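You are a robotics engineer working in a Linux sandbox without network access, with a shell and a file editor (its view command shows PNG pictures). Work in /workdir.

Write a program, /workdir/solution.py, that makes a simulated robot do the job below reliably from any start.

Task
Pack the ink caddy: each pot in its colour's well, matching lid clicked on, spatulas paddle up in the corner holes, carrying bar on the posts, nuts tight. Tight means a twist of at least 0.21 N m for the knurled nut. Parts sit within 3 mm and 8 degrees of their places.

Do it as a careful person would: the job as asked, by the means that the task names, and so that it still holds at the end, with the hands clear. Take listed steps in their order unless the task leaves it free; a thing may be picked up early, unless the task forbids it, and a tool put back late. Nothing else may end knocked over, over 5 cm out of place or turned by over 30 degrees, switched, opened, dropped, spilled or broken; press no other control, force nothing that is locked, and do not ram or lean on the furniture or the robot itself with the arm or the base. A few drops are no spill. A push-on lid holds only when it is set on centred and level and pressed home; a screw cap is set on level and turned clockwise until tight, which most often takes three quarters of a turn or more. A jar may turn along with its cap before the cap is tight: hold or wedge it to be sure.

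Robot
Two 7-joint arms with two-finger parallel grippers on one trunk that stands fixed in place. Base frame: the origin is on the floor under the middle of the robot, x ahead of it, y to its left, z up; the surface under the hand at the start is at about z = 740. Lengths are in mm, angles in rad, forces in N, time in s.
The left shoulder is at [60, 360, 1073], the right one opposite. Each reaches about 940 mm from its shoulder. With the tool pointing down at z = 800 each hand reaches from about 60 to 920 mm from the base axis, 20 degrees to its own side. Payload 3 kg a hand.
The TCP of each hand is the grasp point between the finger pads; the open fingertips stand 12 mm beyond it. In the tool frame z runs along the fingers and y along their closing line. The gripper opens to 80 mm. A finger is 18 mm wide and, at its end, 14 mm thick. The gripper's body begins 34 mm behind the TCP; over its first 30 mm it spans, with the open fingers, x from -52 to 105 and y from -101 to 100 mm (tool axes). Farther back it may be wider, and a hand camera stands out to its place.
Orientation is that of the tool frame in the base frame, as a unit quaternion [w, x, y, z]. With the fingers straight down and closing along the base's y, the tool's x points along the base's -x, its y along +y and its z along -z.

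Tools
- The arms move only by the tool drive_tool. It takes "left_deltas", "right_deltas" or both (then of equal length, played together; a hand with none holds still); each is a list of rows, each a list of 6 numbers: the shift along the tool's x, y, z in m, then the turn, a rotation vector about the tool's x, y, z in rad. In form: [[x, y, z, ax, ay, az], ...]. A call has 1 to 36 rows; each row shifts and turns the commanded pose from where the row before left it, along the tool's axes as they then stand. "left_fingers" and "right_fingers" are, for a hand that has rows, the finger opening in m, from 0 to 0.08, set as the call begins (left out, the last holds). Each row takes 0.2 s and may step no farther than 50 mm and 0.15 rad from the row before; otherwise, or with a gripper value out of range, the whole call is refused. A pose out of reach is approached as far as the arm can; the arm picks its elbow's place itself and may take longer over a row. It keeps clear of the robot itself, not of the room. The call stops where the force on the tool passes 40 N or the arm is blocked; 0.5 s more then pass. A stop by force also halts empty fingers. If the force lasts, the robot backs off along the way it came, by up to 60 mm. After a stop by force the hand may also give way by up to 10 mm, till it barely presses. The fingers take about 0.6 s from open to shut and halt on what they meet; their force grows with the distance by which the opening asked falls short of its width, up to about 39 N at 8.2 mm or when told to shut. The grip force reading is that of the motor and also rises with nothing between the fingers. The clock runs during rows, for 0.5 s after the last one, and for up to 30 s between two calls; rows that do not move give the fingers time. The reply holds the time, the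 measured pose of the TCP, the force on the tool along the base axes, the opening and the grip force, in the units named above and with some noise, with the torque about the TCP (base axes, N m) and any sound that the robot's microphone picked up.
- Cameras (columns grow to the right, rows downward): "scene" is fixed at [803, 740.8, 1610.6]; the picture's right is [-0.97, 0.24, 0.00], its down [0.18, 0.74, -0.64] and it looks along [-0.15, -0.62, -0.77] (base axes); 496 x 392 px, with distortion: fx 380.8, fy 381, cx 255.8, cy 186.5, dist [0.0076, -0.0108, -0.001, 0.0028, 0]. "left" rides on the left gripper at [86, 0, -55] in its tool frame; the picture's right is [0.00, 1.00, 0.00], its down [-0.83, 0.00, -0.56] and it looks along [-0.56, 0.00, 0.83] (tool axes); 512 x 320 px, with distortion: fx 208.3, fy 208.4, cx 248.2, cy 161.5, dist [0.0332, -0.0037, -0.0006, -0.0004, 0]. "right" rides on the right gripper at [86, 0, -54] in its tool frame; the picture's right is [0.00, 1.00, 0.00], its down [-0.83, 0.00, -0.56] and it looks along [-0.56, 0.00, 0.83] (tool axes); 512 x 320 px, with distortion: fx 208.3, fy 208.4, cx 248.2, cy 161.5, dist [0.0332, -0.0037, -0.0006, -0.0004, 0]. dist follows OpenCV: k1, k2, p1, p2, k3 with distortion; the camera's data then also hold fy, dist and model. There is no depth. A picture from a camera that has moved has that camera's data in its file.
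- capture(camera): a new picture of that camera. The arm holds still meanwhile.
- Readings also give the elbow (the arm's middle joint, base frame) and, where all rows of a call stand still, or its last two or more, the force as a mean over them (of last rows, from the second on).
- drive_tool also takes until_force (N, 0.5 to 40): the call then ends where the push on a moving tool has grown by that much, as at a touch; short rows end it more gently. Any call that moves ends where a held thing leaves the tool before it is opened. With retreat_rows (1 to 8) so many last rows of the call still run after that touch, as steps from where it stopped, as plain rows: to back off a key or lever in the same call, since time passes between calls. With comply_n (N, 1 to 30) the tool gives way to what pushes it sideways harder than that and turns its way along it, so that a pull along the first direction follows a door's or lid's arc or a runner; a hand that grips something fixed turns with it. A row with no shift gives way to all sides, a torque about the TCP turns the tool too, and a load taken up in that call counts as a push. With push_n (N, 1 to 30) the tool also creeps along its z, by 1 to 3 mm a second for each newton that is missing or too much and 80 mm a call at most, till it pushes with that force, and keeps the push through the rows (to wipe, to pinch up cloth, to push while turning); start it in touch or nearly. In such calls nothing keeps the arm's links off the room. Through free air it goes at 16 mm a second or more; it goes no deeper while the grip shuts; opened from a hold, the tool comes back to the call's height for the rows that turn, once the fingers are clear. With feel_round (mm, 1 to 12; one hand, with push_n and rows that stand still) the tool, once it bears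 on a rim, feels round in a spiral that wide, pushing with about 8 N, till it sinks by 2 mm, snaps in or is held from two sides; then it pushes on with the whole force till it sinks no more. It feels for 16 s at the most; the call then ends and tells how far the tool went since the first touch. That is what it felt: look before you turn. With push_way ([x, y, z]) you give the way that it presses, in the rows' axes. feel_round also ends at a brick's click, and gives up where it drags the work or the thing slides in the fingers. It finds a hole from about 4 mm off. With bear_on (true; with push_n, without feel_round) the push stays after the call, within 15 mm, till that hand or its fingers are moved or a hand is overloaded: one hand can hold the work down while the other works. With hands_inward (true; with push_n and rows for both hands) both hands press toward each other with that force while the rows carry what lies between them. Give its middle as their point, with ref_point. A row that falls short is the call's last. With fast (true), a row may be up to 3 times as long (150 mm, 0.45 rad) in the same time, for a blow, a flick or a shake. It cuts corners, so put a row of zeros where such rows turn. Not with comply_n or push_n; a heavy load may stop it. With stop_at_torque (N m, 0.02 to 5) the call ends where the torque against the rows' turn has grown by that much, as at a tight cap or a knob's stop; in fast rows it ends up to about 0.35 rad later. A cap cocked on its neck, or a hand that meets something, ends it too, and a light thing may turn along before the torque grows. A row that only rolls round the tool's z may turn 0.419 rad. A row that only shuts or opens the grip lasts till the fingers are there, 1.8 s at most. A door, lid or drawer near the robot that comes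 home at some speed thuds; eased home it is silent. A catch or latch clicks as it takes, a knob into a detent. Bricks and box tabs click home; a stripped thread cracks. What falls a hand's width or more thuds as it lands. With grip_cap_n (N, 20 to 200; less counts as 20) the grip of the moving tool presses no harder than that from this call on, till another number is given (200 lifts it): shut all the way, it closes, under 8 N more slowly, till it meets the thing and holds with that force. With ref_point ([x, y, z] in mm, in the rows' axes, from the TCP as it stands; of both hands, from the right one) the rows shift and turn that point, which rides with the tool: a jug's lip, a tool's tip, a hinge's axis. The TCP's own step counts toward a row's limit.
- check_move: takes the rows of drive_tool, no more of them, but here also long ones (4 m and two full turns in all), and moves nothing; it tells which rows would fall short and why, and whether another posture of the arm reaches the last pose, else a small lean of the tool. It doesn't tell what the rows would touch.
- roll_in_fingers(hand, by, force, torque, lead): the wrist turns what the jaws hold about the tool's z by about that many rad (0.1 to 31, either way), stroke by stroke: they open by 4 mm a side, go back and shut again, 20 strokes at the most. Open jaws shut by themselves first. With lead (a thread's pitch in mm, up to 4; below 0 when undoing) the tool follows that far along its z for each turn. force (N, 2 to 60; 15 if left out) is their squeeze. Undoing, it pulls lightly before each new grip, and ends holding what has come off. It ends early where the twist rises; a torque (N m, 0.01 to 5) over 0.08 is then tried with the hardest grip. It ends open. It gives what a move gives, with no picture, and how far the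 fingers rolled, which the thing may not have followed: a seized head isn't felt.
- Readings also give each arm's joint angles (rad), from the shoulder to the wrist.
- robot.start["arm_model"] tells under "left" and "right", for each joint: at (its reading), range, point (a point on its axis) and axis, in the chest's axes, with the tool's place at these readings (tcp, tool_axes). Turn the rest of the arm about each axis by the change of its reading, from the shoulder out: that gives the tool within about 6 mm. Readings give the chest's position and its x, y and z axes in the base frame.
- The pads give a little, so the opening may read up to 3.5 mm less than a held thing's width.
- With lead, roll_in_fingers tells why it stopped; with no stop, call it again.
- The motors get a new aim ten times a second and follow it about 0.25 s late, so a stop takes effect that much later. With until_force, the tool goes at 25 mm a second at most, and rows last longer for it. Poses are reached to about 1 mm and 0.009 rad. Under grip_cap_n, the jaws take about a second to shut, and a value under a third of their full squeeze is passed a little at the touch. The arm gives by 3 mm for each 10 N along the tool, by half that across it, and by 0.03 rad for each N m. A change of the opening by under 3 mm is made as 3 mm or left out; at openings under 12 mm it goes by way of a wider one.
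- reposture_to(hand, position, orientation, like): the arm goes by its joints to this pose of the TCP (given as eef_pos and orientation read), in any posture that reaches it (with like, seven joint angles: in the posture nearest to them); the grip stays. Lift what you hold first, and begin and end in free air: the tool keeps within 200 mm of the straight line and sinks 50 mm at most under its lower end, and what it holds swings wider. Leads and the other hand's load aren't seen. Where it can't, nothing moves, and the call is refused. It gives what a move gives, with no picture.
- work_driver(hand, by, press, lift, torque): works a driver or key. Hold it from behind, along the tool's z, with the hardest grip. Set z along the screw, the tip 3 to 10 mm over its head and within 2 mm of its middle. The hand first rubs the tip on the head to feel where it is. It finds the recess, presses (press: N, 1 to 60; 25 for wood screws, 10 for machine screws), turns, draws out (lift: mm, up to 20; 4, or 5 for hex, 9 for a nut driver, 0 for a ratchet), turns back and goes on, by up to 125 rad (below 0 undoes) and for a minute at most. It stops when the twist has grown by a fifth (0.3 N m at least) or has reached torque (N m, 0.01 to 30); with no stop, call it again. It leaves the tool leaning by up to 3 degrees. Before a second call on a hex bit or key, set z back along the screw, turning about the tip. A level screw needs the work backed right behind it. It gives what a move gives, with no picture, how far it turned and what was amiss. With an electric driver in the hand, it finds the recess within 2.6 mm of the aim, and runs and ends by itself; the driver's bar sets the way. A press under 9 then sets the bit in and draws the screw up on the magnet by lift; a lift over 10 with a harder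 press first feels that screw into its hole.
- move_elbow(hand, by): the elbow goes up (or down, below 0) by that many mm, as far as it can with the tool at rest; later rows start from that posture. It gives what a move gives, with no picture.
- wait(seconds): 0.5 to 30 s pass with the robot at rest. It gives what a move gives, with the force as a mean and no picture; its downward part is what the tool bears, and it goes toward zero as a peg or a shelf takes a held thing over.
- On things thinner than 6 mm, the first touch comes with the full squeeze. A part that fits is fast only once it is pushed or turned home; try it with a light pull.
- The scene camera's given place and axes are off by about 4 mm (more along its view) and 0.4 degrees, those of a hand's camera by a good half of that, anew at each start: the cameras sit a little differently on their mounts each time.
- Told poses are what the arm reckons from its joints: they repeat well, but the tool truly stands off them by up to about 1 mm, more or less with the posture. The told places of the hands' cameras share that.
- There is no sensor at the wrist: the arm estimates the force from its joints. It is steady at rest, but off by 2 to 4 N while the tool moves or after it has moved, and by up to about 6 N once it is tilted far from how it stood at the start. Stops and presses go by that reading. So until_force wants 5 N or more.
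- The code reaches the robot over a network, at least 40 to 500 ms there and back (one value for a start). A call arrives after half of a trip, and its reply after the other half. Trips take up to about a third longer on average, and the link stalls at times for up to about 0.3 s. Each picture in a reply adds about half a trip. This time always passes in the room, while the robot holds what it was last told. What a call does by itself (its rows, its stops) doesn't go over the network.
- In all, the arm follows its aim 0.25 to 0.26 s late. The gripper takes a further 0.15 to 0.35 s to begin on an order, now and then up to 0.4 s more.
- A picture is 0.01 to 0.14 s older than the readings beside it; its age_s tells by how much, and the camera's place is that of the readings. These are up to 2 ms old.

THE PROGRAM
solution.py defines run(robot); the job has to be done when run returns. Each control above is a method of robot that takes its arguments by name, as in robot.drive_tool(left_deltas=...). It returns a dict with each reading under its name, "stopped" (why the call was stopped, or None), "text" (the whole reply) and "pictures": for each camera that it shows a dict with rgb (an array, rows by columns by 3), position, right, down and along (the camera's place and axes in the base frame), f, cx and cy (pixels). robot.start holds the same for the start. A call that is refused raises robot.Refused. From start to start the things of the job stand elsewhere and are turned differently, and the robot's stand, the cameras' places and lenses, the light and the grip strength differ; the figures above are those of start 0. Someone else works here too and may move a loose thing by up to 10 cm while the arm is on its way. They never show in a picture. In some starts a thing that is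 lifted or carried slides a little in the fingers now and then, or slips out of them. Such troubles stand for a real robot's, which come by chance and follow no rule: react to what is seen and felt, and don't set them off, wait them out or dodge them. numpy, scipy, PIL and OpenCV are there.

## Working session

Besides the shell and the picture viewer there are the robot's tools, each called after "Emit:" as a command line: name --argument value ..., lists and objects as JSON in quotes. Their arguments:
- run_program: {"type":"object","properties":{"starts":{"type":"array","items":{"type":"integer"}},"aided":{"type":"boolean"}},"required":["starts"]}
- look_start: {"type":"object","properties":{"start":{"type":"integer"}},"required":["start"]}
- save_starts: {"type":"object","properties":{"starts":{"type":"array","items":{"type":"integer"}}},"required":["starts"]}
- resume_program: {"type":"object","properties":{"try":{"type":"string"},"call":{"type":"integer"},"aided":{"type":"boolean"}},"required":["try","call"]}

Start 0 reads:
t: 0.0
left_eef_pos: [529.0, 274.3, 1096.9]
left_orientation: [-0.001, 0.0, 1.0, 0.0]
left_contact_force: [0.0, 0.0, 0.0]
left_moment: [0.0, 0.0, 0.0]
left_opening: 80.0
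left_gripper_force: 0.1
left_joint angles: [0.089, -0.23, 0.087, 2.257, 0.023, 1.115, 0.164]
left_elbow: [66.9, 352.0, 1399.0]
right_eef_pos: [656.4, -235.7, 1064.2]
right_orientation: [0.0, -0.001, 1.0, 0.0]
right_contact_force: [0.0, 0.0, 0.0]
right_moment: [0.0, 0.0, 0.0]
right_opening: 80.0
right_gripper_force: 0.0
right_joint angles: [0.126, 0.19, 0.086, 1.841, -0.017, 1.11, 0.216]
right_elbow: [199.1, -335.1, 1368.0]
chest position: [-0.1, -0.0, 1073.0]
chest axes: [[1.0, 0.0004, 0.0], [-0.0004, 1.0, 0.0], [0.0, 0.0, 1.0]]
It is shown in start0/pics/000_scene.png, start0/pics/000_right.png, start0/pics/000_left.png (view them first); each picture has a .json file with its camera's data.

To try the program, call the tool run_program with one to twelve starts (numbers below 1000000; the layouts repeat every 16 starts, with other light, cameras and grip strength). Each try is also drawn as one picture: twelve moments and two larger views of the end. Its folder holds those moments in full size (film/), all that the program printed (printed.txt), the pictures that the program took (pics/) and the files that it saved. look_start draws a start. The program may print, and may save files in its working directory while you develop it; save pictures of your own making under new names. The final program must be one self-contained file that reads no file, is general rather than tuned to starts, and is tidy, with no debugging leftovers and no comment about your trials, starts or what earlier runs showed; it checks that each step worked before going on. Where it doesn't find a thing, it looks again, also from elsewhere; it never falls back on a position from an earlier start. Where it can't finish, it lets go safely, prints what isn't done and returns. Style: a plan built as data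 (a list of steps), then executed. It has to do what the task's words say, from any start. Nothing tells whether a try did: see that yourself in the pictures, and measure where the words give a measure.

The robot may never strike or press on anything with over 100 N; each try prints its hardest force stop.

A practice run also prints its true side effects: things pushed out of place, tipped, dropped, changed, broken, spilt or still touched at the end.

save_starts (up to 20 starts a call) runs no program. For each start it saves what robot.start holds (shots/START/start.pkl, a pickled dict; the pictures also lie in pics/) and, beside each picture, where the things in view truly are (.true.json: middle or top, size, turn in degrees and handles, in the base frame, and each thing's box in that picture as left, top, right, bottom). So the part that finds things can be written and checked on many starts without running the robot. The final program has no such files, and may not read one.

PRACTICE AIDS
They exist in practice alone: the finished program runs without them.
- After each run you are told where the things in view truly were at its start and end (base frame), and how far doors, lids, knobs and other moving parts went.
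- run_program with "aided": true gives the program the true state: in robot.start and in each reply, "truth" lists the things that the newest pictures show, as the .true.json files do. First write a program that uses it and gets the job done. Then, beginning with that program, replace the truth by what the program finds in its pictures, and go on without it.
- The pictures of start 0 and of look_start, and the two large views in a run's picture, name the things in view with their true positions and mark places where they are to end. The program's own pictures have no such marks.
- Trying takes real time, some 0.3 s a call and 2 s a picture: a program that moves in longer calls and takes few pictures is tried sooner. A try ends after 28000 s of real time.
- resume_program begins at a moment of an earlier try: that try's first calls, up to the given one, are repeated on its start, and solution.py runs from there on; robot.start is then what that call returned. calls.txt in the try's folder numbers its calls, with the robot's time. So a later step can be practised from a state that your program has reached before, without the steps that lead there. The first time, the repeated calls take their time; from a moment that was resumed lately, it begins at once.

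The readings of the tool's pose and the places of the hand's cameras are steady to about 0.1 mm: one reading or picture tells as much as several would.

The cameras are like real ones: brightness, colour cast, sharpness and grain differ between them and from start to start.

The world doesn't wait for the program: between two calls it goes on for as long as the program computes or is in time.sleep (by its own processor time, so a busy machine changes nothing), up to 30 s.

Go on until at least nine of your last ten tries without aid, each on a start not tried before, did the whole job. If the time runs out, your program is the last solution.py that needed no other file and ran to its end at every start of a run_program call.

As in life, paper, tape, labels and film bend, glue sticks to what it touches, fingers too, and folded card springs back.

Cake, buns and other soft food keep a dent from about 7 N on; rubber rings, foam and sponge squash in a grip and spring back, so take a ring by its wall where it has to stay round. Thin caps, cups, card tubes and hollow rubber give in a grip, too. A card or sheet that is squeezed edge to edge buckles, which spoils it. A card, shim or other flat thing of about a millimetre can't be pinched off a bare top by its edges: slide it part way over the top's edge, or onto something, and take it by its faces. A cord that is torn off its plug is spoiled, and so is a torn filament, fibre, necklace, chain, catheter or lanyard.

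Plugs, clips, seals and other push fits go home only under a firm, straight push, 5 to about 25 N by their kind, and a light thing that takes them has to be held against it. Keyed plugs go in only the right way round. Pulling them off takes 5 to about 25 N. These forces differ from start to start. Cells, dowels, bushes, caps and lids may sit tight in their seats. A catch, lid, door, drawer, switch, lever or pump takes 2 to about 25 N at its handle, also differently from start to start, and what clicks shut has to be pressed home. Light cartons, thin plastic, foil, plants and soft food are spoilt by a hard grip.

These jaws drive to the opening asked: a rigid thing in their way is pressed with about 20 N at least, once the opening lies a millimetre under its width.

```bash
cd /workdir; ls -laR . | head -60; cat start0/pics/*.json; nproc; free -g; python3 -V
```

```text
.:
total 16
drwxr-xr-x  4 agent agent 4096 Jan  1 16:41 .
drwxr-xr-x 22 root  root  4096 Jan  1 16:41 ..
drwxr-xr-x  2 agent agent 4096 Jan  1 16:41 pics
drwxr-xr-x  3 agent agent 4096 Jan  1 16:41 start0

./pics:
total 8
drwxr-xr-x 2 agent agent 4096 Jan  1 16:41 .
drwxr-xr-x 4 agent agent 4096 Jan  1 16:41 ..

./start0:
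total 12
drwxr-xr-x 3 agent agent 4096 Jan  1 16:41 .
drwxr-xr-x 4 agent agent 4096 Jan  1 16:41 ..
drwxr-xr-x 2 agent agent 4096 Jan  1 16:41 pics

./start0/pics:
total 756
drwxr-xr-x 2 agent agent   4096 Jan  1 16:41 .
drwxr-xr-x 3 agent agent   4096 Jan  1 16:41 ..
-rw-r--r-- 1 agent agent    273 Jan  1  1970 000_left.json
-rw-r--r-- 1 agent agent 198124 Jan  1  1970 000_left.png
-rw-r--r-- 1 agent agent    274 Jan  1  1970 000_right.json
-rw-r--r-- 1 agent agent 258699 Jan  1  1970 000_right.png
-rw-r--r-- 1 agent agent    273 Jan  1  1970 000_scene.json
-rw-r--r-- 1 agent agent 288912 Jan  1  1970 000_scene.png
{"position": [444.1, 274.1, 1152.5], "right": [-0.0027, 1.0, 0.0003], "down": [0.8279, 0.0021, 0.5608], "along": [0.5608, 0.0018, -0.8279], "f": 208.3, "cx": 248.2, "cy": 161.5, "fy": 208.4, "dist": [0.0332, -0.0037, -0.0006, -0.0004, 0], "model": "radial", "age_s": 0.045}{"position": [569.9, -235.3, 1118.0], "right": [-0.0031, 1.0, 0.0005], "down": [0.8271, 0.0023, 0.5621], "along": [0.5621, 0.0022, -0.8271], "f": 208.3, "cx": 248.2, "cy": 161.5, "fy": 208.4, "dist": [0.0332, -0.0037, -0.0006, -0.0004, 0], "model": "radial", "age_s": 0.029}{"position": [803.0, 740.8, 1610.6], "right": [-0.9715, 0.2369, 0.0], "down": [0.1816, 0.7446, -0.6423], "along": [-0.1522, -0.624, -0.7665], "f": 380.8, "cx": 255.8, "cy": 186.5, "fy": 381.0, "dist": [0.0076, -0.0108, -0.001, 0.0028, 0], "model": "radial", "age_s": 0.042}2
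               total        used        free      shared  buff/cache   available
Mem:               3           0           3           0           0           3
Swap:              0           0           0
Python 3.13.15
```

View /workdir/start0/pics/000_scene.png

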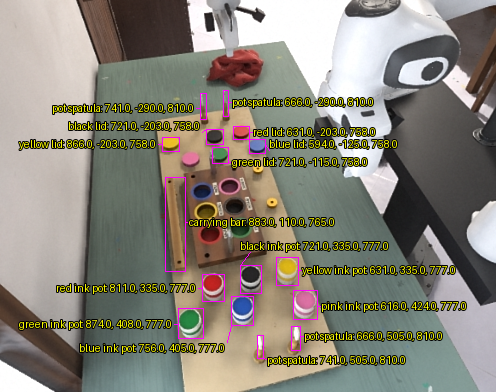

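View /workdir/start0/pics/000_right.png

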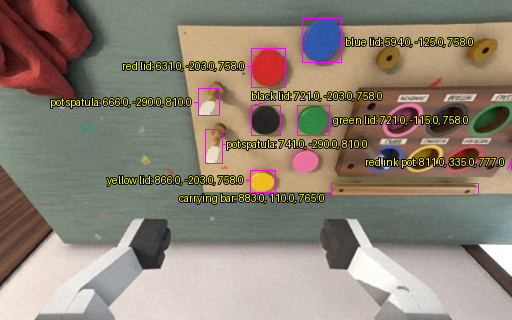

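View /workdir/start0/pics/000_left.png

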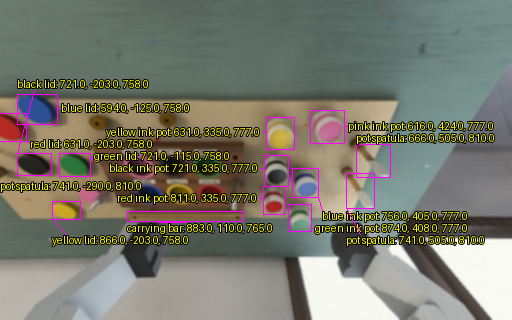

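Emit:
save_starts --starts '[0,1,2,3,4,5,6,7,8,9,10,11,12,13,14,15]'

```text
shots/0: start.pkl, pics/000_scene.true.json, pics/000_right.true.json, pics/000_left.true.json
shots/1: start.pkl, pics/000_scene.true.json, pics/000_right.true.json, pics/000_left.true.json
shots/2: start.pkl, pics/000_scene.true.json, pics/000_right.true.json, pics/000_left.true.json
shots/3: start.pkl, pics/000_scene.true.json, pics/000_right.true.json, pics/000_left.true.json
shots/4: start.pkl, pics/000_scene.true.json, pics/000_right.true.json, pics/000_left.true.json
shots/5: start.pkl, pics/000_scene.true.json, pics/000_right.true.json, pics/000_left.true.json
shots/6: start.pkl, pics/000_scene.true.json, pics/000_right.true.json, pics/000_left.true.json
shots/7: start.pkl, pics/000_scene.true.json, pics/000_right.true.json, pics/000_left.true.json
shots/8: start.pkl, pics/000_scene.true.json, pics/000_right.true.json, pics/000_left.true.json
shots/9: start.pkl, pics/000_scene.true.json, pics/000_right.true.json, pics/000_left.true.json
shots/10: start.pkl, pics/000_scene.true.json, pics/000_right.true.json, pics/000_left.true.json
shots/11: start.pkl, pics/000_scene.true.json, pics/000_right.true.json, pics/000_left.true.json
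shots/12: start.pkl, pics/000_scene.true.json, pics/000_right.true.json, pics/000_left.true.json
shots/13: start.pkl, pics/000_scene.true.json, pics/000_right.true.json, pics/000_left.true.json
shots/14: start.pkl, pics/000_scene.true.json, pics/000_right.true.json, pics/000_left.true.json
shots/15: start.pkl, pics/000_scene.true.json, pics/000_right.true.json, pics/000_left.true.json
```

Emit:
look_start --start 1

```text
t: 0.0
left_eef_pos: [532.7, 275.6, 1089.4]
left_orientation: [0.0, 0.0, 1.0, 0.0]
left_contact_force: [0.0, 0.0, 0.0]
left_moment: [0.0, 0.0, 0.0]
left_opening: 80.1
left_gripper_force: 0.0
left_joint angles: [0.082, -0.215, 0.089, 2.262, 0.023, 1.094, 0.159]
left_elbow: [72.1, 352.1, 1399.1]
right_eef_pos: [591.1, -231.3, 1057.9]
right_orientation: [0.0, -0.001, 1.0, 0.0]
right_contact_force: [0.0, 0.0, 0.0]
right_moment: [0.0, 0.0, 0.0]
right_opening: 80.1
right_gripper_force: 0.1
right_joint angles: [0.161, 0.009, 0.077, 2.093, 0.0, 1.04, 0.237]
right_elbow: [143.0, -340.0, 1388.0]
chest position: [0.3, -0.0, 1072.9]
chest axes: [[1.0, 0.0004, 0.0], [-0.0004, 1.0, 0.0], [0.0, 0.0, 1.0]]
pictures: runs/002_start1/pics/000_scene.png, runs/002_start1/pics/000_right.png, runs/002_start1/pics/000_left.png
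```

```bash
cd /workdir; ls shots/0 shots/0/pics; cat shots/0/pics/000_scene.true.json; echo; cat shots/0/pics/000_right.true.json; echo; python3 -c "
import pickle
d=pickle.load(open('shots/0/start.pkl','rb'))
for k,v in d.items():
    if k=='pictures':
        for c,p in v.items(): print(c,{kk:(vv if kk!='rgb' else vv.shape) for kk,vv in p.items()})
    else: print(k,':',v)
"
```

```text
shots/0:
pics
start.pkl

shots/0/pics:
000_left.json
000_left.png
000_left.true.json
000_right.json
000_right.png
000_right.true.json
000_scene.json
000_scene.png
000_scene.true.json
{"time_s": 0.0, "things": [{"name": "red ink pot", "centre": [811.0, 335.0, 777.0], "size": [48.0, 48.0, 50.0], "yaw": -90.0, "tilt": 0, "foot_top_z": [752.0, 802.0], "box": [202, 274, 224, 301]}, {"name": "yellow ink pot", "centre": [631.0, 335.0, 777.0], "size": [48.0, 48.0, 50.0], "yaw": -90.0, "tilt": 0, "foot_top_z": [752.0, 802.0], "box": [276, 257, 298, 285]}, {"name": "blue ink pot", "centre": [756.0, 405.0, 777.0], "size": [48.0, 48.0, 50.0], "yaw": -40.0, "tilt": 0, "foot_top_z": [752.0, 802.0], "box": [231, 296, 253, 325]}, {"name": "green ink pot", "centre": [874.0, 408.0, 777.0], "size": [48.0, 48.0, 50.0], "yaw": -54.0, "tilt": 0, "foot_top_z": [752.0, 802.0], "box": [178, 308, 203, 338]}, {"name": "black ink pot", "centre": [721.0, 335.0, 777.0], "size": [48.0, 48.0, 50.0], "yaw": -90.0, "tilt": 0, "foot_top_z": [752.0, 802.0], "box": [240, 265, 261, 293]}, {"name": "pink ink pot", "centre": [616.0, 424.0, 777.0], "size": [48.0, 48.0, 50.0], "yaw": -11.0, "tilt": 0, "foot_top_z": [752.0, 802.0], "box": [293, 290, 317, 319]}, {"name": "pot spatula", "centre": [666.0, 505.0, 810.0], "size": [18.0, 12.0, 116.0], "yaw": -90.0, "tilt": 0, "foot_top_z": [752.0, 868.0], "box": [291, 326, 300, 350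]}, {"name": "pot spatula", "centre": [741.0, 505.0, 810.0], "size": [18.0, 12.0, 116.0], "yaw": -90.0, "tilt": 0, "foot_top_z": [752.0, 868.0], "box": [257, 335, 263, 358]}, {"name": "pot spatula", "centre": [666.0, -290.0, 810.0], "size": [18.0, 12.0, 116.0], "yaw": -90.0, "tilt": 0, "foot_top_z": [752.0, 868.0], "box": [223, 90, 228, 116]}, {"name": "pot spatula", "centre": [741.0, -290.0, 810.0], "size": [18.0, 12.0, 116.0], "yaw": -90.0, "tilt": 0, "foot_top_z": [752.0, 868.0], "box": [200, 93, 206, 119]}, {"name": "carrying bar", "centre": [883.0, 110.0, 765.0], "size": [304.0, 24.0, 11.0], "yaw": -90.0, "tilt": 0, "foot_top_z": [760.0, 771.0], "box": [165, 177, 185, 271]}, {"name": "red lid", "centre": [631.0, -203.0, 758.0], "size": [54.0, 54.0, 13.0], "yaw": -90.0, "tilt": 0, "foot_top_z": [752.0, 765.0], "box": [233, 126, 249, 139]}, {"name": "yellow lid", "centre": [866.0, -203.0, 758.0], "size": [54.0, 54.0, 13.0], "yaw": 85.0, "tilt": 0, "foot_top_z": [752.0, 765.0], "box": [162, 137, 179, 151]}, {"name": "blue lid", "centre": [594.0, -125.0, 758.0], "size": [54.0, 54.0, 13.0], "yaw": -149.0, "tilt": 0, "foot_top_z": [752.0, 765.0], "box": [249, 139, 265, 153]}, {"name": "green lid", "centre": [721.0, -115.0, 758.0], "size": [54.0, 54.0, 13.0], "yaw": -90.0, "tilt": 0, "foot_top_z": [752.0, 765.0], "box": [212, 147, 228, 163]}, {"name": "black lid", "centre": [721.0, -203.0, 758.0], "size": [54.0, 54.0, 13.0], "yaw": -90.0, "tilt": 0, "foot_top_z": [752.0, 765.0], "box": [206, 129, 223, 144]}]}
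{"time_s": 0.0, "things": [{"name": "red ink pot", "centre": [811.0, 335.0, 777.0], "size": [48.0, 48.0, 50.0], "yaw": -90.0, "tilt": 0, "foot_top_z": [752.0, 802.0], "box": [511, 159, 515, 169]}, {"name": "yellow ink pot", "centre": [631.0, 335.0, 777.0], "size": [48.0, 48.0, 50.0], "yaw": -90.0, "tilt": 0, "foot_top_z": [752.0, 802.0]}, {"name": "blue ink pot", "centre": [756.0, 405.0, 777.0], "size": [48.0, 48.0, 50.0], "yaw": -40.0, "tilt": 0, "foot_top_z": [752.0, 802.0]}, {"name": "green ink pot", "centre": [874.0, 408.0, 777.0], "size": [48.0, 48.0, 50.0], "yaw": -54.0, "tilt": 0, "foot_top_z": [752.0, 802.0]}, {"name": "black ink pot", "centre": [721.0, 335.0, 777.0], "size": [48.0, 48.0, 50.0], "yaw": -90.0, "tilt": 0, "foot_top_z": [752.0, 802.0]}, {"name": "pink ink pot", "centre": [616.0, 424.0, 777.0], "size": [48.0, 48.0, 50.0], "yaw": -11.0, "tilt": 0, "foot_top_z": [752.0, 802.0]}, {"name": "pot spatula", "centre": [666.0, 505.0, 810.0], "size": [18.0, 12.0, 116.0], "yaw": -90.0, "tilt": 0, "foot_top_z": [752.0, 868.0]}, {"name": "pot spatula", "centre": [741.0, 505.0, 810.0], "size": [18.0, 12.0, 116.0], "yaw": -90.0, "tilt": 0, "foot_top_z": [752.0, 868.0]}, {"name": "pot spatula", "centre": [666.0, -290.0, 810.0], "size": [18.0, 12.0, 116.0], "yaw": -90.0, "tilt": 0, "foot_top_z": [752.0, 868.0], "box": [198, 88, 219, 115]}, {"name": "pot spatula", "centre": [741.0, -290.0, 810.0], "size": [18.0, 12.0, 116.0], "yaw": -90.0, "tilt": 0, "foot_top_z": [752.0, 868.0], "box": [205, 129, 222, 163]}, {"name": "carrying bar", "centre": [883.0, 110.0, 765.0], "size": [304.0, 24.0, 11.0], "yaw": -90.0, "tilt": 0, "foot_top_z": [760.0, 771.0], "box": [331, 183, 478, 195]}, {"name": "red lid", "centre": [631.0, -203.0, 758.0], "size": [54.0, 54.0, 13.0], "yaw": -90.0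, "tilt": 0, "foot_top_z": [752.0, 765.0], "box": [251, 48, 285, 87]}, {"name": "yellow lid", "centre": [866.0, -203.0, 758.0], "size": [54.0, 54.0, 13.0], "yaw": 85.0, "tilt": 0, "foot_top_z": [752.0, 765.0], "box": [250, 170, 275, 192]}, {"name": "blue lid", "centre": [594.0, -125.0, 758.0], "size": [54.0, 54.0, 13.0], "yaw": -149.0, "tilt": 0, "foot_top_z": [752.0, 765.0], "box": [302, 18, 341, 62]}, {"name": "green lid", "centre": [721.0, -115.0, 758.0], "size": [54.0, 54.0, 13.0], "yaw": -90.0, "tilt": 0, "foot_top_z": [752.0, 765.0], "box": [297, 105, 329, 135]}, {"name": "black lid", "centre": [721.0, -203.0, 758.0], "size": [54.0, 54.0, 13.0], "yaw": -90.0, "tilt": 0, "foot_top_z": [752.0, 765.0], "box": [251, 105, 280, 135]}]}
stopped : None
text : t: 0.0
left_eef_pos: [529.0, 274.3, 1096.9]
left_orientation: [-0.001, 0.0, 1.0, 0.0]
left_contact_force: [0.0, 0.0, 0.0]
left_moment: [0.0, 0.0, 0.0]
left_opening: 80.0
left_gripper_force: 0.1
left_joint angles: [0.089, -0.23, 0.087, 2.257, 0.023, 1.115, 0.164]
left_elbow: [66.9, 352.0, 1399.0]
right_eef_pos: [656.4, -235.7, 1064.2]
right_orientation: [0.0, -0.001, 1.0, 0.0]
right_contact_force: [0.0, 0.0, 0.0]
right_moment: [0.0, 0.0, 0.0]
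right_opening: 80.0
right_gripper_force: 0.0
right_joint angles: [0.126, 0.19, 0.086, 1.841, -0.017, 1.11, 0.216]
right_elbow: [199.1, -335.1, 1368.0]
chest position: [-0.1, -0.0, 1073.0]
chest axes: [[1.0, 0.0004, 0.0], [-0.0004, 1.0, 0.0], [0.0, 0.0, 1.0]]
t : 0.0
left_eef_pos : [529.0, 274.3, 1096.9]
left_orientation : [-0.001, 0.0, 1.0, 0.0]
left_contact_force : [0.0, 0.0, 0.0]
left_moment : [0.0, 0.0, 0.0]
left_opening : 80.0
left_gripper_force : 0.1
left_joint angles : [0.089, -0.23, 0.087, 2.257, 0.023, 1.115, 0.164]
left_elbow : [66.9, 352.0, 1399.0]
right_eef_pos : [656.4, -235.7, 1064.2]
right_orientation : [0.0, -0.001, 1.0, 0.0]
right_contact_force : [0.0, 0.0, 0.0]
right_moment : [0.0, 0.0, 0.0]
right_opening : 80.0
right_gripper_force : 0.0
right_joint angles : [0.126, 0.19, 0.086, 1.841, -0.017, 1.11, 0.216]
right_elbow : [199.1, -335.1, 1368.0]
chest position : [-0.1, -0.0, 1073.0]
chest axes : [[1.0, 0.0004, 0.0], [-0.0004, 1.0, 0.0], [0.0, 0.0, 1.0]]
scene {'position': array([ 803. ,  740.8, 1610.6]), 'right': array([-0.9715,  0.2369,  0.    ]), 'down': array([ 0.1816,  0.7446, -0.6423]), 'along': array([-0.1522, -0.624 , -0.7665]), 'f': 380.8, 'cx': 255.8, 'cy': 186.5, 'fy': 381.0, 'dist': array([ 0.0076, -0.0108, -0.001 ,  0.0028,  0.    ]), 'model': 'radial', 'age_s': 0.042, 'rgb': (392, 496, 3)}
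right {'position': array([ 569.9, -235.3, 1118. ]), 'right': array([-3.1e-03,  1.0e+00,  5.0e-04]), 'down': array([0.8271, 0.0023, 0.5621]), 'along': array([ 0.5621,  0.0022, -0.8271]), 'f': 208.3, 'cx': 248.2, 'cy': 161.5, 'fy': 208.4, 'dist': array([ 0.0332, -0.0037, -0.0006, -0.0004,  0.    ]), 'model': 'radial', 'age_s': 0.029, 'rgb': (320, 512, 3)}
left {'position': array([ 444.1,  274.1, 1152.5]), 'right': array([-2.7e-03,  1.0e+00,  3.0e-04]), 'down': array([0.8279, 0.0021, 0.5608]), 'along': array([ 0.5608,  0.0018, -0.8279]), 'f': 208.3, 'cx': 248.2, 'cy': 161.5, 'fy': 208.4, 'dist': array([ 0.0332, -0.0037, -0.0006, -0.0004,  0.    ]), 'model': 'radial', 'age_s': 0.045, 'rgb': (320, 512, 3)}
arm_model : {'left': {'at': [0.08901, -0.23073, 0.08657, 2.25741, 0.02199, 1.11561, 0.16389], 'range': [[-2.86234, 2.86234], [-1.72788, 1.72788], [-2.86234, 2.86234], [0.10472, 3.03687], [-2.86234, 2.86234], [-0.57596, 3.12414], [-3.64774, 2.07694]], 'point': [[60.0, 360.0, 0.0], [60.0, 360.0, 0.0], [-12.0, 366.4, 307.6], [67.1, 352.2, 326.4], [442.7, 288.4, 231.1], [442.7, 288.4, 231.1], [529.4, 274.1, 124.0]], 'axis': [[0.0, 0.0, -1.0], [0.0888, 0.996, 0.0], [0.2278, -0.0203, -0.9735], [0.1723, 0.9848, 0.0198], [-0.8856, 0.1461, 0.4409], [0.1628, 0.9867, 0.0], [0.0014, -0.0002, 1.0]], 'slides': [False, False, False, False, False, False, False], 'tcp': [529.2, 274.1, 24.0], 'tool_axes': [[-1.0, -0.0003, 0.0014], [-0.0003, 1.0, 0.0002], [-0.0014, 0.0002, -1.0]]}, 'right': {'at': [0.12514, 0.19007, 0.08535, 1.84185, -0.01745, 1.1102, 0.21625], 'range': [[-2.86234, 2.86234], [-1.72788, 1.72788], [-2.86234, 2.86234], [0.10472, 3.03687], [-2.86234, 2.86234], [-0.57596, 3.12414], [-3.64774, 2.07694]], 'point': [[60.0, -360.0, 0.0], [60.0, -360.0, 0.0], [119.3, -352.5, 310.3], [198.5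, -335.5, 294.8], [570.5, -255.0, 198.0], [570.5, -255.0, 198.0], [656.5, -236.0, 91.1]], 'axis': [[0.0, 0.0, 1.0], [-0.1248, 0.9922, 0.0], [0.1875, 0.0236, 0.982], [-0.2075, 0.9781, 0.0161], [0.8749, 0.1929, -0.4443], [-0.2151, 0.9766, 0.0005], [0.0001, 0.0005, -1.0]], 'slides': [False, False, False, False, False, False, False], 'tcp': [656.5, -235.9, -8.9], 'tool_axes': [[-1.0, -0.0005, -0.0001], [-0.0005, 1.0, 0.0005], [0.0001, 0.0005, -1.0]]}}
```

View /workdir/runs/002_start1/pics/000_scene.png

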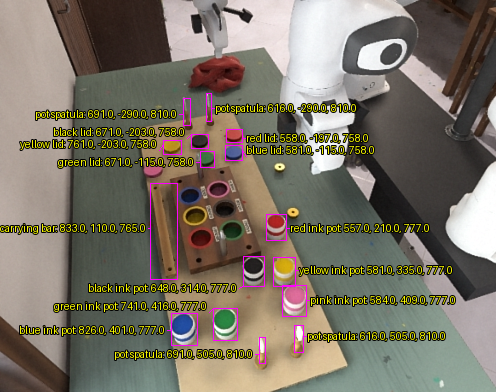

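```bash
cd /workdir; mkdir -p view; cat > /tmp/a.py <<'E'
import pickle, json, numpy as np, cv2
from PIL import Image
for s in range(16):
    d=pickle.load(open(f'shots/{s}/start.pkl','rb'))
    things={}
    for c in ['scene','left','right']:
        for t in json.load(open(f'shots/{s}/pics/000_{c}.true.json'))['things']:
            things[(t['name'],tuple(t['centre']))]=t
    print('start',s,'L',d['left_eef_pos'],'R',d['right_eef_pos'], 'cam',d['pictures']['scene']['position'], d['pictures']['scene']['rgb'].shape,d['pictures']['left']['rgb'].shape, d['pictures']['left']['f'])
    print('   ', '; '.join(f"{k[0]} {int(k[1][0])},{int(k[1][1])},{int(k[1][2])}" + (f" y{t['yaw']}" if 'bar' in k[0] or 'spat' in k[0] else '') for k,t in things.items()))
ims=[pickle.load(open(f'shots/{s}/start.pkl','rb'))['pictures']['scene']['rgb'] for s in range(16)]
for j in range(2):
    rows=[np.hstack([cv2.resize(im,(496,392)) for im in ims[j*8+i*4:j*8+i*4+4]]) for i in range(2)]
    Image.fromarray(np.vstack(rows)).save(f'view/scenes{j}.png')
d=pickle.load(open('shots/0/start.pkl','rb'))
Image.fromarray(cv2.resize(d['pictures']['scene']['rgb'][70:392,120:360],None,fx=4,fy=4,interpolation=cv2.INTER_CUBIC)).save('view/s0.png')
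Image.fromarray(cv2.resize(d['pictures']['right']['rgb'],None,fx=3,fy=3,interpolation=cv2.INTER_CUBIC)).save('view/r0.png')
E
python3 /tmp/a.py
```

```text
start 0 L [529.0, 274.3, 1096.9] R [656.4, -235.7, 1064.2] cam [ 803.   740.8 1610.6] (392, 496, 3) (320, 512, 3) 208.3
    red ink pot 811,335,777; yellow ink pot 631,335,777; blue ink pot 756,405,777; green ink pot 874,408,777; black ink pot 721,335,777; pink ink pot 616,424,777; pot spatula 666,505,810 y-90.0; pot spatula 741,505,810 y-90.0; pot spatula 666,-290,810 y-90.0; pot spatula 741,-290,810 y-90.0; carrying bar 883,110,765 y-90.0; red lid 631,-203,758; yellow lid 866,-203,758; blue lid 594,-125,758; green lid 721,-115,758; black lid 721,-203,758
start 1 L [532.7, 275.6, 1089.4] R [591.1, -231.3, 1057.9] cam [ 774.1  758.3 1561. ] (392, 496, 3) (320, 512, 3) 208.3
    red ink pot 557,210,777; yellow ink pot 581,335,777; blue ink pot 826,401,777; green ink pot 741,416,777; black ink pot 648,314,777; pink ink pot 584,409,777; pot spatula 616,505,810 y-90.0; pot spatula 691,505,810 y-90.0; pot spatula 616,-290,810 y-90.0; pot spatula 691,-290,810 y-90.0; carrying bar 833,110,765 y-90.0; red lid 558,-197,758; yellow lid 761,-203,758; blue lid 581,-115,758; green lid 671,-115,758; black lid 671,-203,758
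start 2 L [577.0, 172.3, 1091.9] R [537.9, -263.6, 1085.5] cam [1071.8  708.3 1458.8] (392, 496, 3) (320, 512, 3) 208.3
    red ink pot 811,285,777; yellow ink pot 603,226,777; blue ink pot 699,360,777; green ink pot 811,370,777; black ink pot 721,285,777; pink ink pot 594,293,777; pot spatula 666,455,810 y-90.0; pot spatula 741,455,810 y-90.0; pot spatula 666,-340,810 y-90.0; pot spatula 741,-340,810 y-90.0; carrying bar 883,60,765 y-90.0; red lid 631,-253,758; yellow lid 861,-259,758; blue lid 649,-171,758; green lid 721,-165,758; black lid 721,-253,758
start 3 L [616.2, 235.4, 1066.1] R [552.2, -167.1, 1012.9] cam [ 939.8  501.1 1690. ] (392, 496, 3) (320, 512, 3) 208.3
    red ink pot 711,335,777; yellow ink pot 506,244,777; blue ink pot 543,311,777; green ink pot 730,434,777; black ink pot 621,335,777; pink ink pot 556,405,777; pot spatula 566,505,810 y-90.0; pot spatula 641,505,810 y-90.0; pot spatula 566,-290,810 y-90.0; pot spatula 641,-290,810 y-90.0; carrying bar 783,110,765 y-90.0; red lid 501,-210,758; yellow lid 706,-187,758; blue lid 484,-110,758; green lid 621,-115,758; black lid 604,-217,758
start 4 L [472.4, 242.3, 1068.7] R [505.2, -151.9, 1093.2] cam [ 872.6  630.7 1683.4] (392, 496, 3) (320, 512, 3) 208.3
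    red ink pot 811,335,777; yellow ink pot 631,335,777; blue ink pot 721,420,777; green ink pot 837,408,777; black ink pot 727,344,777; pink ink pot 581,417,777; pot spatula 666,505,810 y-90.0; pot spatula 741,505,810 y-90.0; pot spatula 666,-290,810 y-90.0; pot spatula 741,-290,810 y-90.0; carrying bar 883,110,765 y-90.0; red lid 631,-203,758; yellow lid 867,-218,758; blue lid 631,-115,758; green lid 721,-115,758; black lid 721,-203,758
start 5 L [473.7, 294.7, 1066.2] R [614.2, -196.4, 1091.6] cam [ 805.6  751.  1566.3] (392, 496, 3) (320, 512, 3) 208.3
    red ink pot 712,439,777; yellow ink pot 553,345,777; blue ink pot 621,420,777; green ink pot 779,353,777; black ink pot 621,335,777; pink ink pot 516,242,777; pot spatula 566,505,810 y-90.0; pot spatula 641,505,810 y-90.0; pot spatula 566,-290,810 y-90.0; pot spatula 641,-290,810 y-90.0; carrying bar 783,110,765 y-90.0; red lid 531,-203,758; yellow lid 754,-206,758; blue lid 531,-115,758; green lid 621,-115,758; black lid 621,-203,758
start 6 L [635.5, 211.9, 1046.4] R [604.8, -322.4, 1087.1] cam [ 289.4  718.8 1450.4] (392, 496, 3) (320, 512, 3) 208.3
    red ink pot 698,273,777; yellow ink pot 531,235,777; blue ink pot 510,135,777; green ink pot 614,322,777; black ink pot 621,235,777; pink ink pot 531,320,777; pot spatula 566,405,810 y-90.0; pot spatula 641,405,810 y-90.0; pot spatula 566,-390,810 y-90.0; pot spatula 641,-390,810 y-90.0; carrying bar 783,10,765 y-90.0; red lid 501,-303,758; yellow lid 711,-303,758; blue lid 500,-197,758; green lid 621,-215,758; black lid 595,-304,758
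start 7 L [589.7, 201.9, 1009.4] R [604.7, -278.3, 997.3] cam [ 946.7  925.8 1727. ] (392, 496, 3) (320, 512, 3) 208.3
    red ink pot 691,239,777; yellow ink pot 490,230,777; blue ink pot 736,332,777; green ink pot 615,235,777; black ink pot 779,258,777; pink ink pot 639,320,777; pot spatula 566,405,810 y-90.0; pot spatula 641,405,810 y-90.0; pot spatula 566,-390,810 y-90.0; pot spatula 641,-390,810 y-90.0; carrying bar 783,10,765 y-90.0; red lid 522,-277,758; yellow lid 719,-305,758; blue lid 487,-193,758; green lid 581,-201,758; black lid 604,-284,758
start 8 L [629.1, 269.4, 1029.1] R [614.9, -218.9, 1025.4] cam [  182.3 -1009.2  1544.2] (392, 496, 3) (320, 512, 3) 208.3
    red ink pot 771,305,777; yellow ink pot 503,210,777; blue ink pot 621,370,777; green ink pot 518,302,777; black ink pot 621,285,777; pink ink pot 554,374,777; pot spatula 566,455,810 y-90.0; pot spatula 641,455,810 y-90.0; pot spatula 566,-340,810 y-90.0; pot spatula 641,-340,810 y-90.0; carrying bar 783,60,765 y-90.0; red lid 531,-253,758; yellow lid 711,-253,758; blue lid 531,-165,758; green lid 621,-165,758; black lid 621,-253,758
start 9 L [620.1, 249.2, 1002.0] R [600.0, -326.2, 1001.9] cam [1020.2  586.5 1525.9] (392, 496, 3) (320, 512, 3) 208.3
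    red ink pot 747,243,777; yellow ink pot 568,223,777; blue ink pot 671,320,777; green ink pot 774,319,777; black ink pot 671,235,777; pink ink pot 553,332,777; pot spatula 616,405,810 y-90.0; pot spatula 691,405,810 y-90.0; pot spatula 616,-390,810 y-90.0; pot spatula 691,-390,810 y-90.0; carrying bar 833,10,765 y-90.0; red lid 532,-258,758; yellow lid 825,-307,758; blue lid 534,-169,758; green lid 671,-215,758; black lid 671,-303,758
start 10 L [627.6, 304.8, 1036.3] R [517.1, -197.2, 1079.7] cam [1017.5  807.2 1500.1] (392, 496, 3) (320, 512, 3) 208.3
    red ink pot 868,402,777; yellow ink pot 607,327,777; blue ink pot 721,470,777; green ink pot 811,470,777; black ink pot 703,400,777; pink ink pot 594,474,777; pot spatula 666,555,810 y-90.0; pot spatula 741,555,810 y-90.0; pot spatula 666,-240,810 y-90.0; pot spatula 741,-240,810 y-90.0; carrying bar 883,160,765 y-90.0; red lid 615,-143,758; yellow lid 811,-153,758; blue lid 606,-43,758; green lid 721,-65,758; black lid 721,-153,758
start 11 L [564.8, 203.7, 1020.6] R [580.7, -277.6, 1033.2] cam [ 909.7  750.1 1538.4] (392, 496, 3) (320, 512, 3) 208.3
    red ink pot 801,351,777; yellow ink pot 572,284,777; blue ink pot 693,406,777; green ink pot 778,433,777; black ink pot 671,335,777; pink ink pot 549,406,777; pot spatula 616,505,810 y-90.0; pot spatula 691,505,810 y-90.0; pot spatula 616,-290,810 y-90.0; pot spatula 691,-290,810 y-90.0; carrying bar 833,110,765 y-90.0; red lid 581,-203,758; yellow lid 804,-216,758; blue lid 557,-93,758; green lid 671,-115,758; black lid 661,-213,758
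start 12 L [590.1, 231.8, 1020.4] R [513.8, -190.1, 999.7] cam [ 137.4  771.6 1435.5] (392, 496, 3) (320, 512, 3) 208.3
    red ink pot 721,333,777; yellow ink pot 506,325,777; blue ink pot 728,413,777; green ink pot 499,246,777; black ink pot 617,364,777; pink ink pot 531,420,777; pot spatula 566,505,810 y-90.0; pot spatula 641,505,810 y-90.0; pot spatula 566,-290,810 y-90.0; pot spatula 641,-290,810 y-90.0; carrying bar 783,110,765 y-90.0; red lid 484,-199,758; yellow lid 711,-203,758; blue lid 531,-115,758; green lid 621,-115,758; black lid 621,-203,758
start 13 L [600.4, 254.9, 1044.8] R [549.3, -273.8, 1001.6] cam [1007.1  699.2 1475.3] (392, 496, 3) (320, 512, 3) 208.3
    red ink pot 751,289,777; yellow ink pot 568,349,777; blue ink pot 685,388,777; green ink pot 803,375,777; black ink pot 671,285,777; pink ink pot 537,206,777; pot spatula 616,455,810 y-90.0; pot spatula 691,455,810 y-90.0; pot spatula 616,-340,810 y-90.0; pot spatula 691,-340,810 y-90.0; carrying bar 833,60,765 y-90.0; red lid 554,-260,758; yellow lid 761,-253,758; blue lid 547,-173,758; green lid 671,-165,758; black lid 671,-253,758
start 14 L [535.8, 363.1, 1066.3] R [593.3, -213.5, 1080.1] cam [ 949.3  887.2 1400.4] (392, 496, 3) (320, 512, 3) 208.3
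    red ink pot 761,385,777; yellow ink pot 549,319,777; blue ink pot 671,470,777; green ink pot 744,485,777; black ink pot 649,398,777; pink ink pot 543,443,777; pot spatula 616,555,810 y-90.0; pot spatula 691,555,810 y-90.0; pot spatula 616,-240,810 y-90.0; pot spatula 691,-240,810 y-90.0; carrying bar 833,160,765 y-90.0; red lid 531,-132,758; yellow lid 765,-165,758; blue lid 559,-27,758; green lid 671,-65,758; black lid 671,-153,758
start 15 L [549.6, 155.8, 997.0] R [527.5, -276.6, 1073.2] cam [ 898.3  640.1 1540.7] (392, 496, 3) (320, 512, 3) 208.3
    red ink pot 481,163,777; yellow ink pot 481,280,777; blue ink pot 653,362,777; green ink pot 759,366,777; black ink pot 580,292,777; pink ink pot 531,370,777; pot spatula 566,455,810 y-90.0; pot spatula 641,455,810 y-90.0; pot spatula 566,-340,810 y-90.0; pot spatula 641,-340,810 y-90.0; carrying bar 783,60,765 y-90.0; red lid 531,-253,758; yellow lid 691,-166,758; blue lid 748,-265,758; green lid 578,-152,758; black lid 608,-251,758
```

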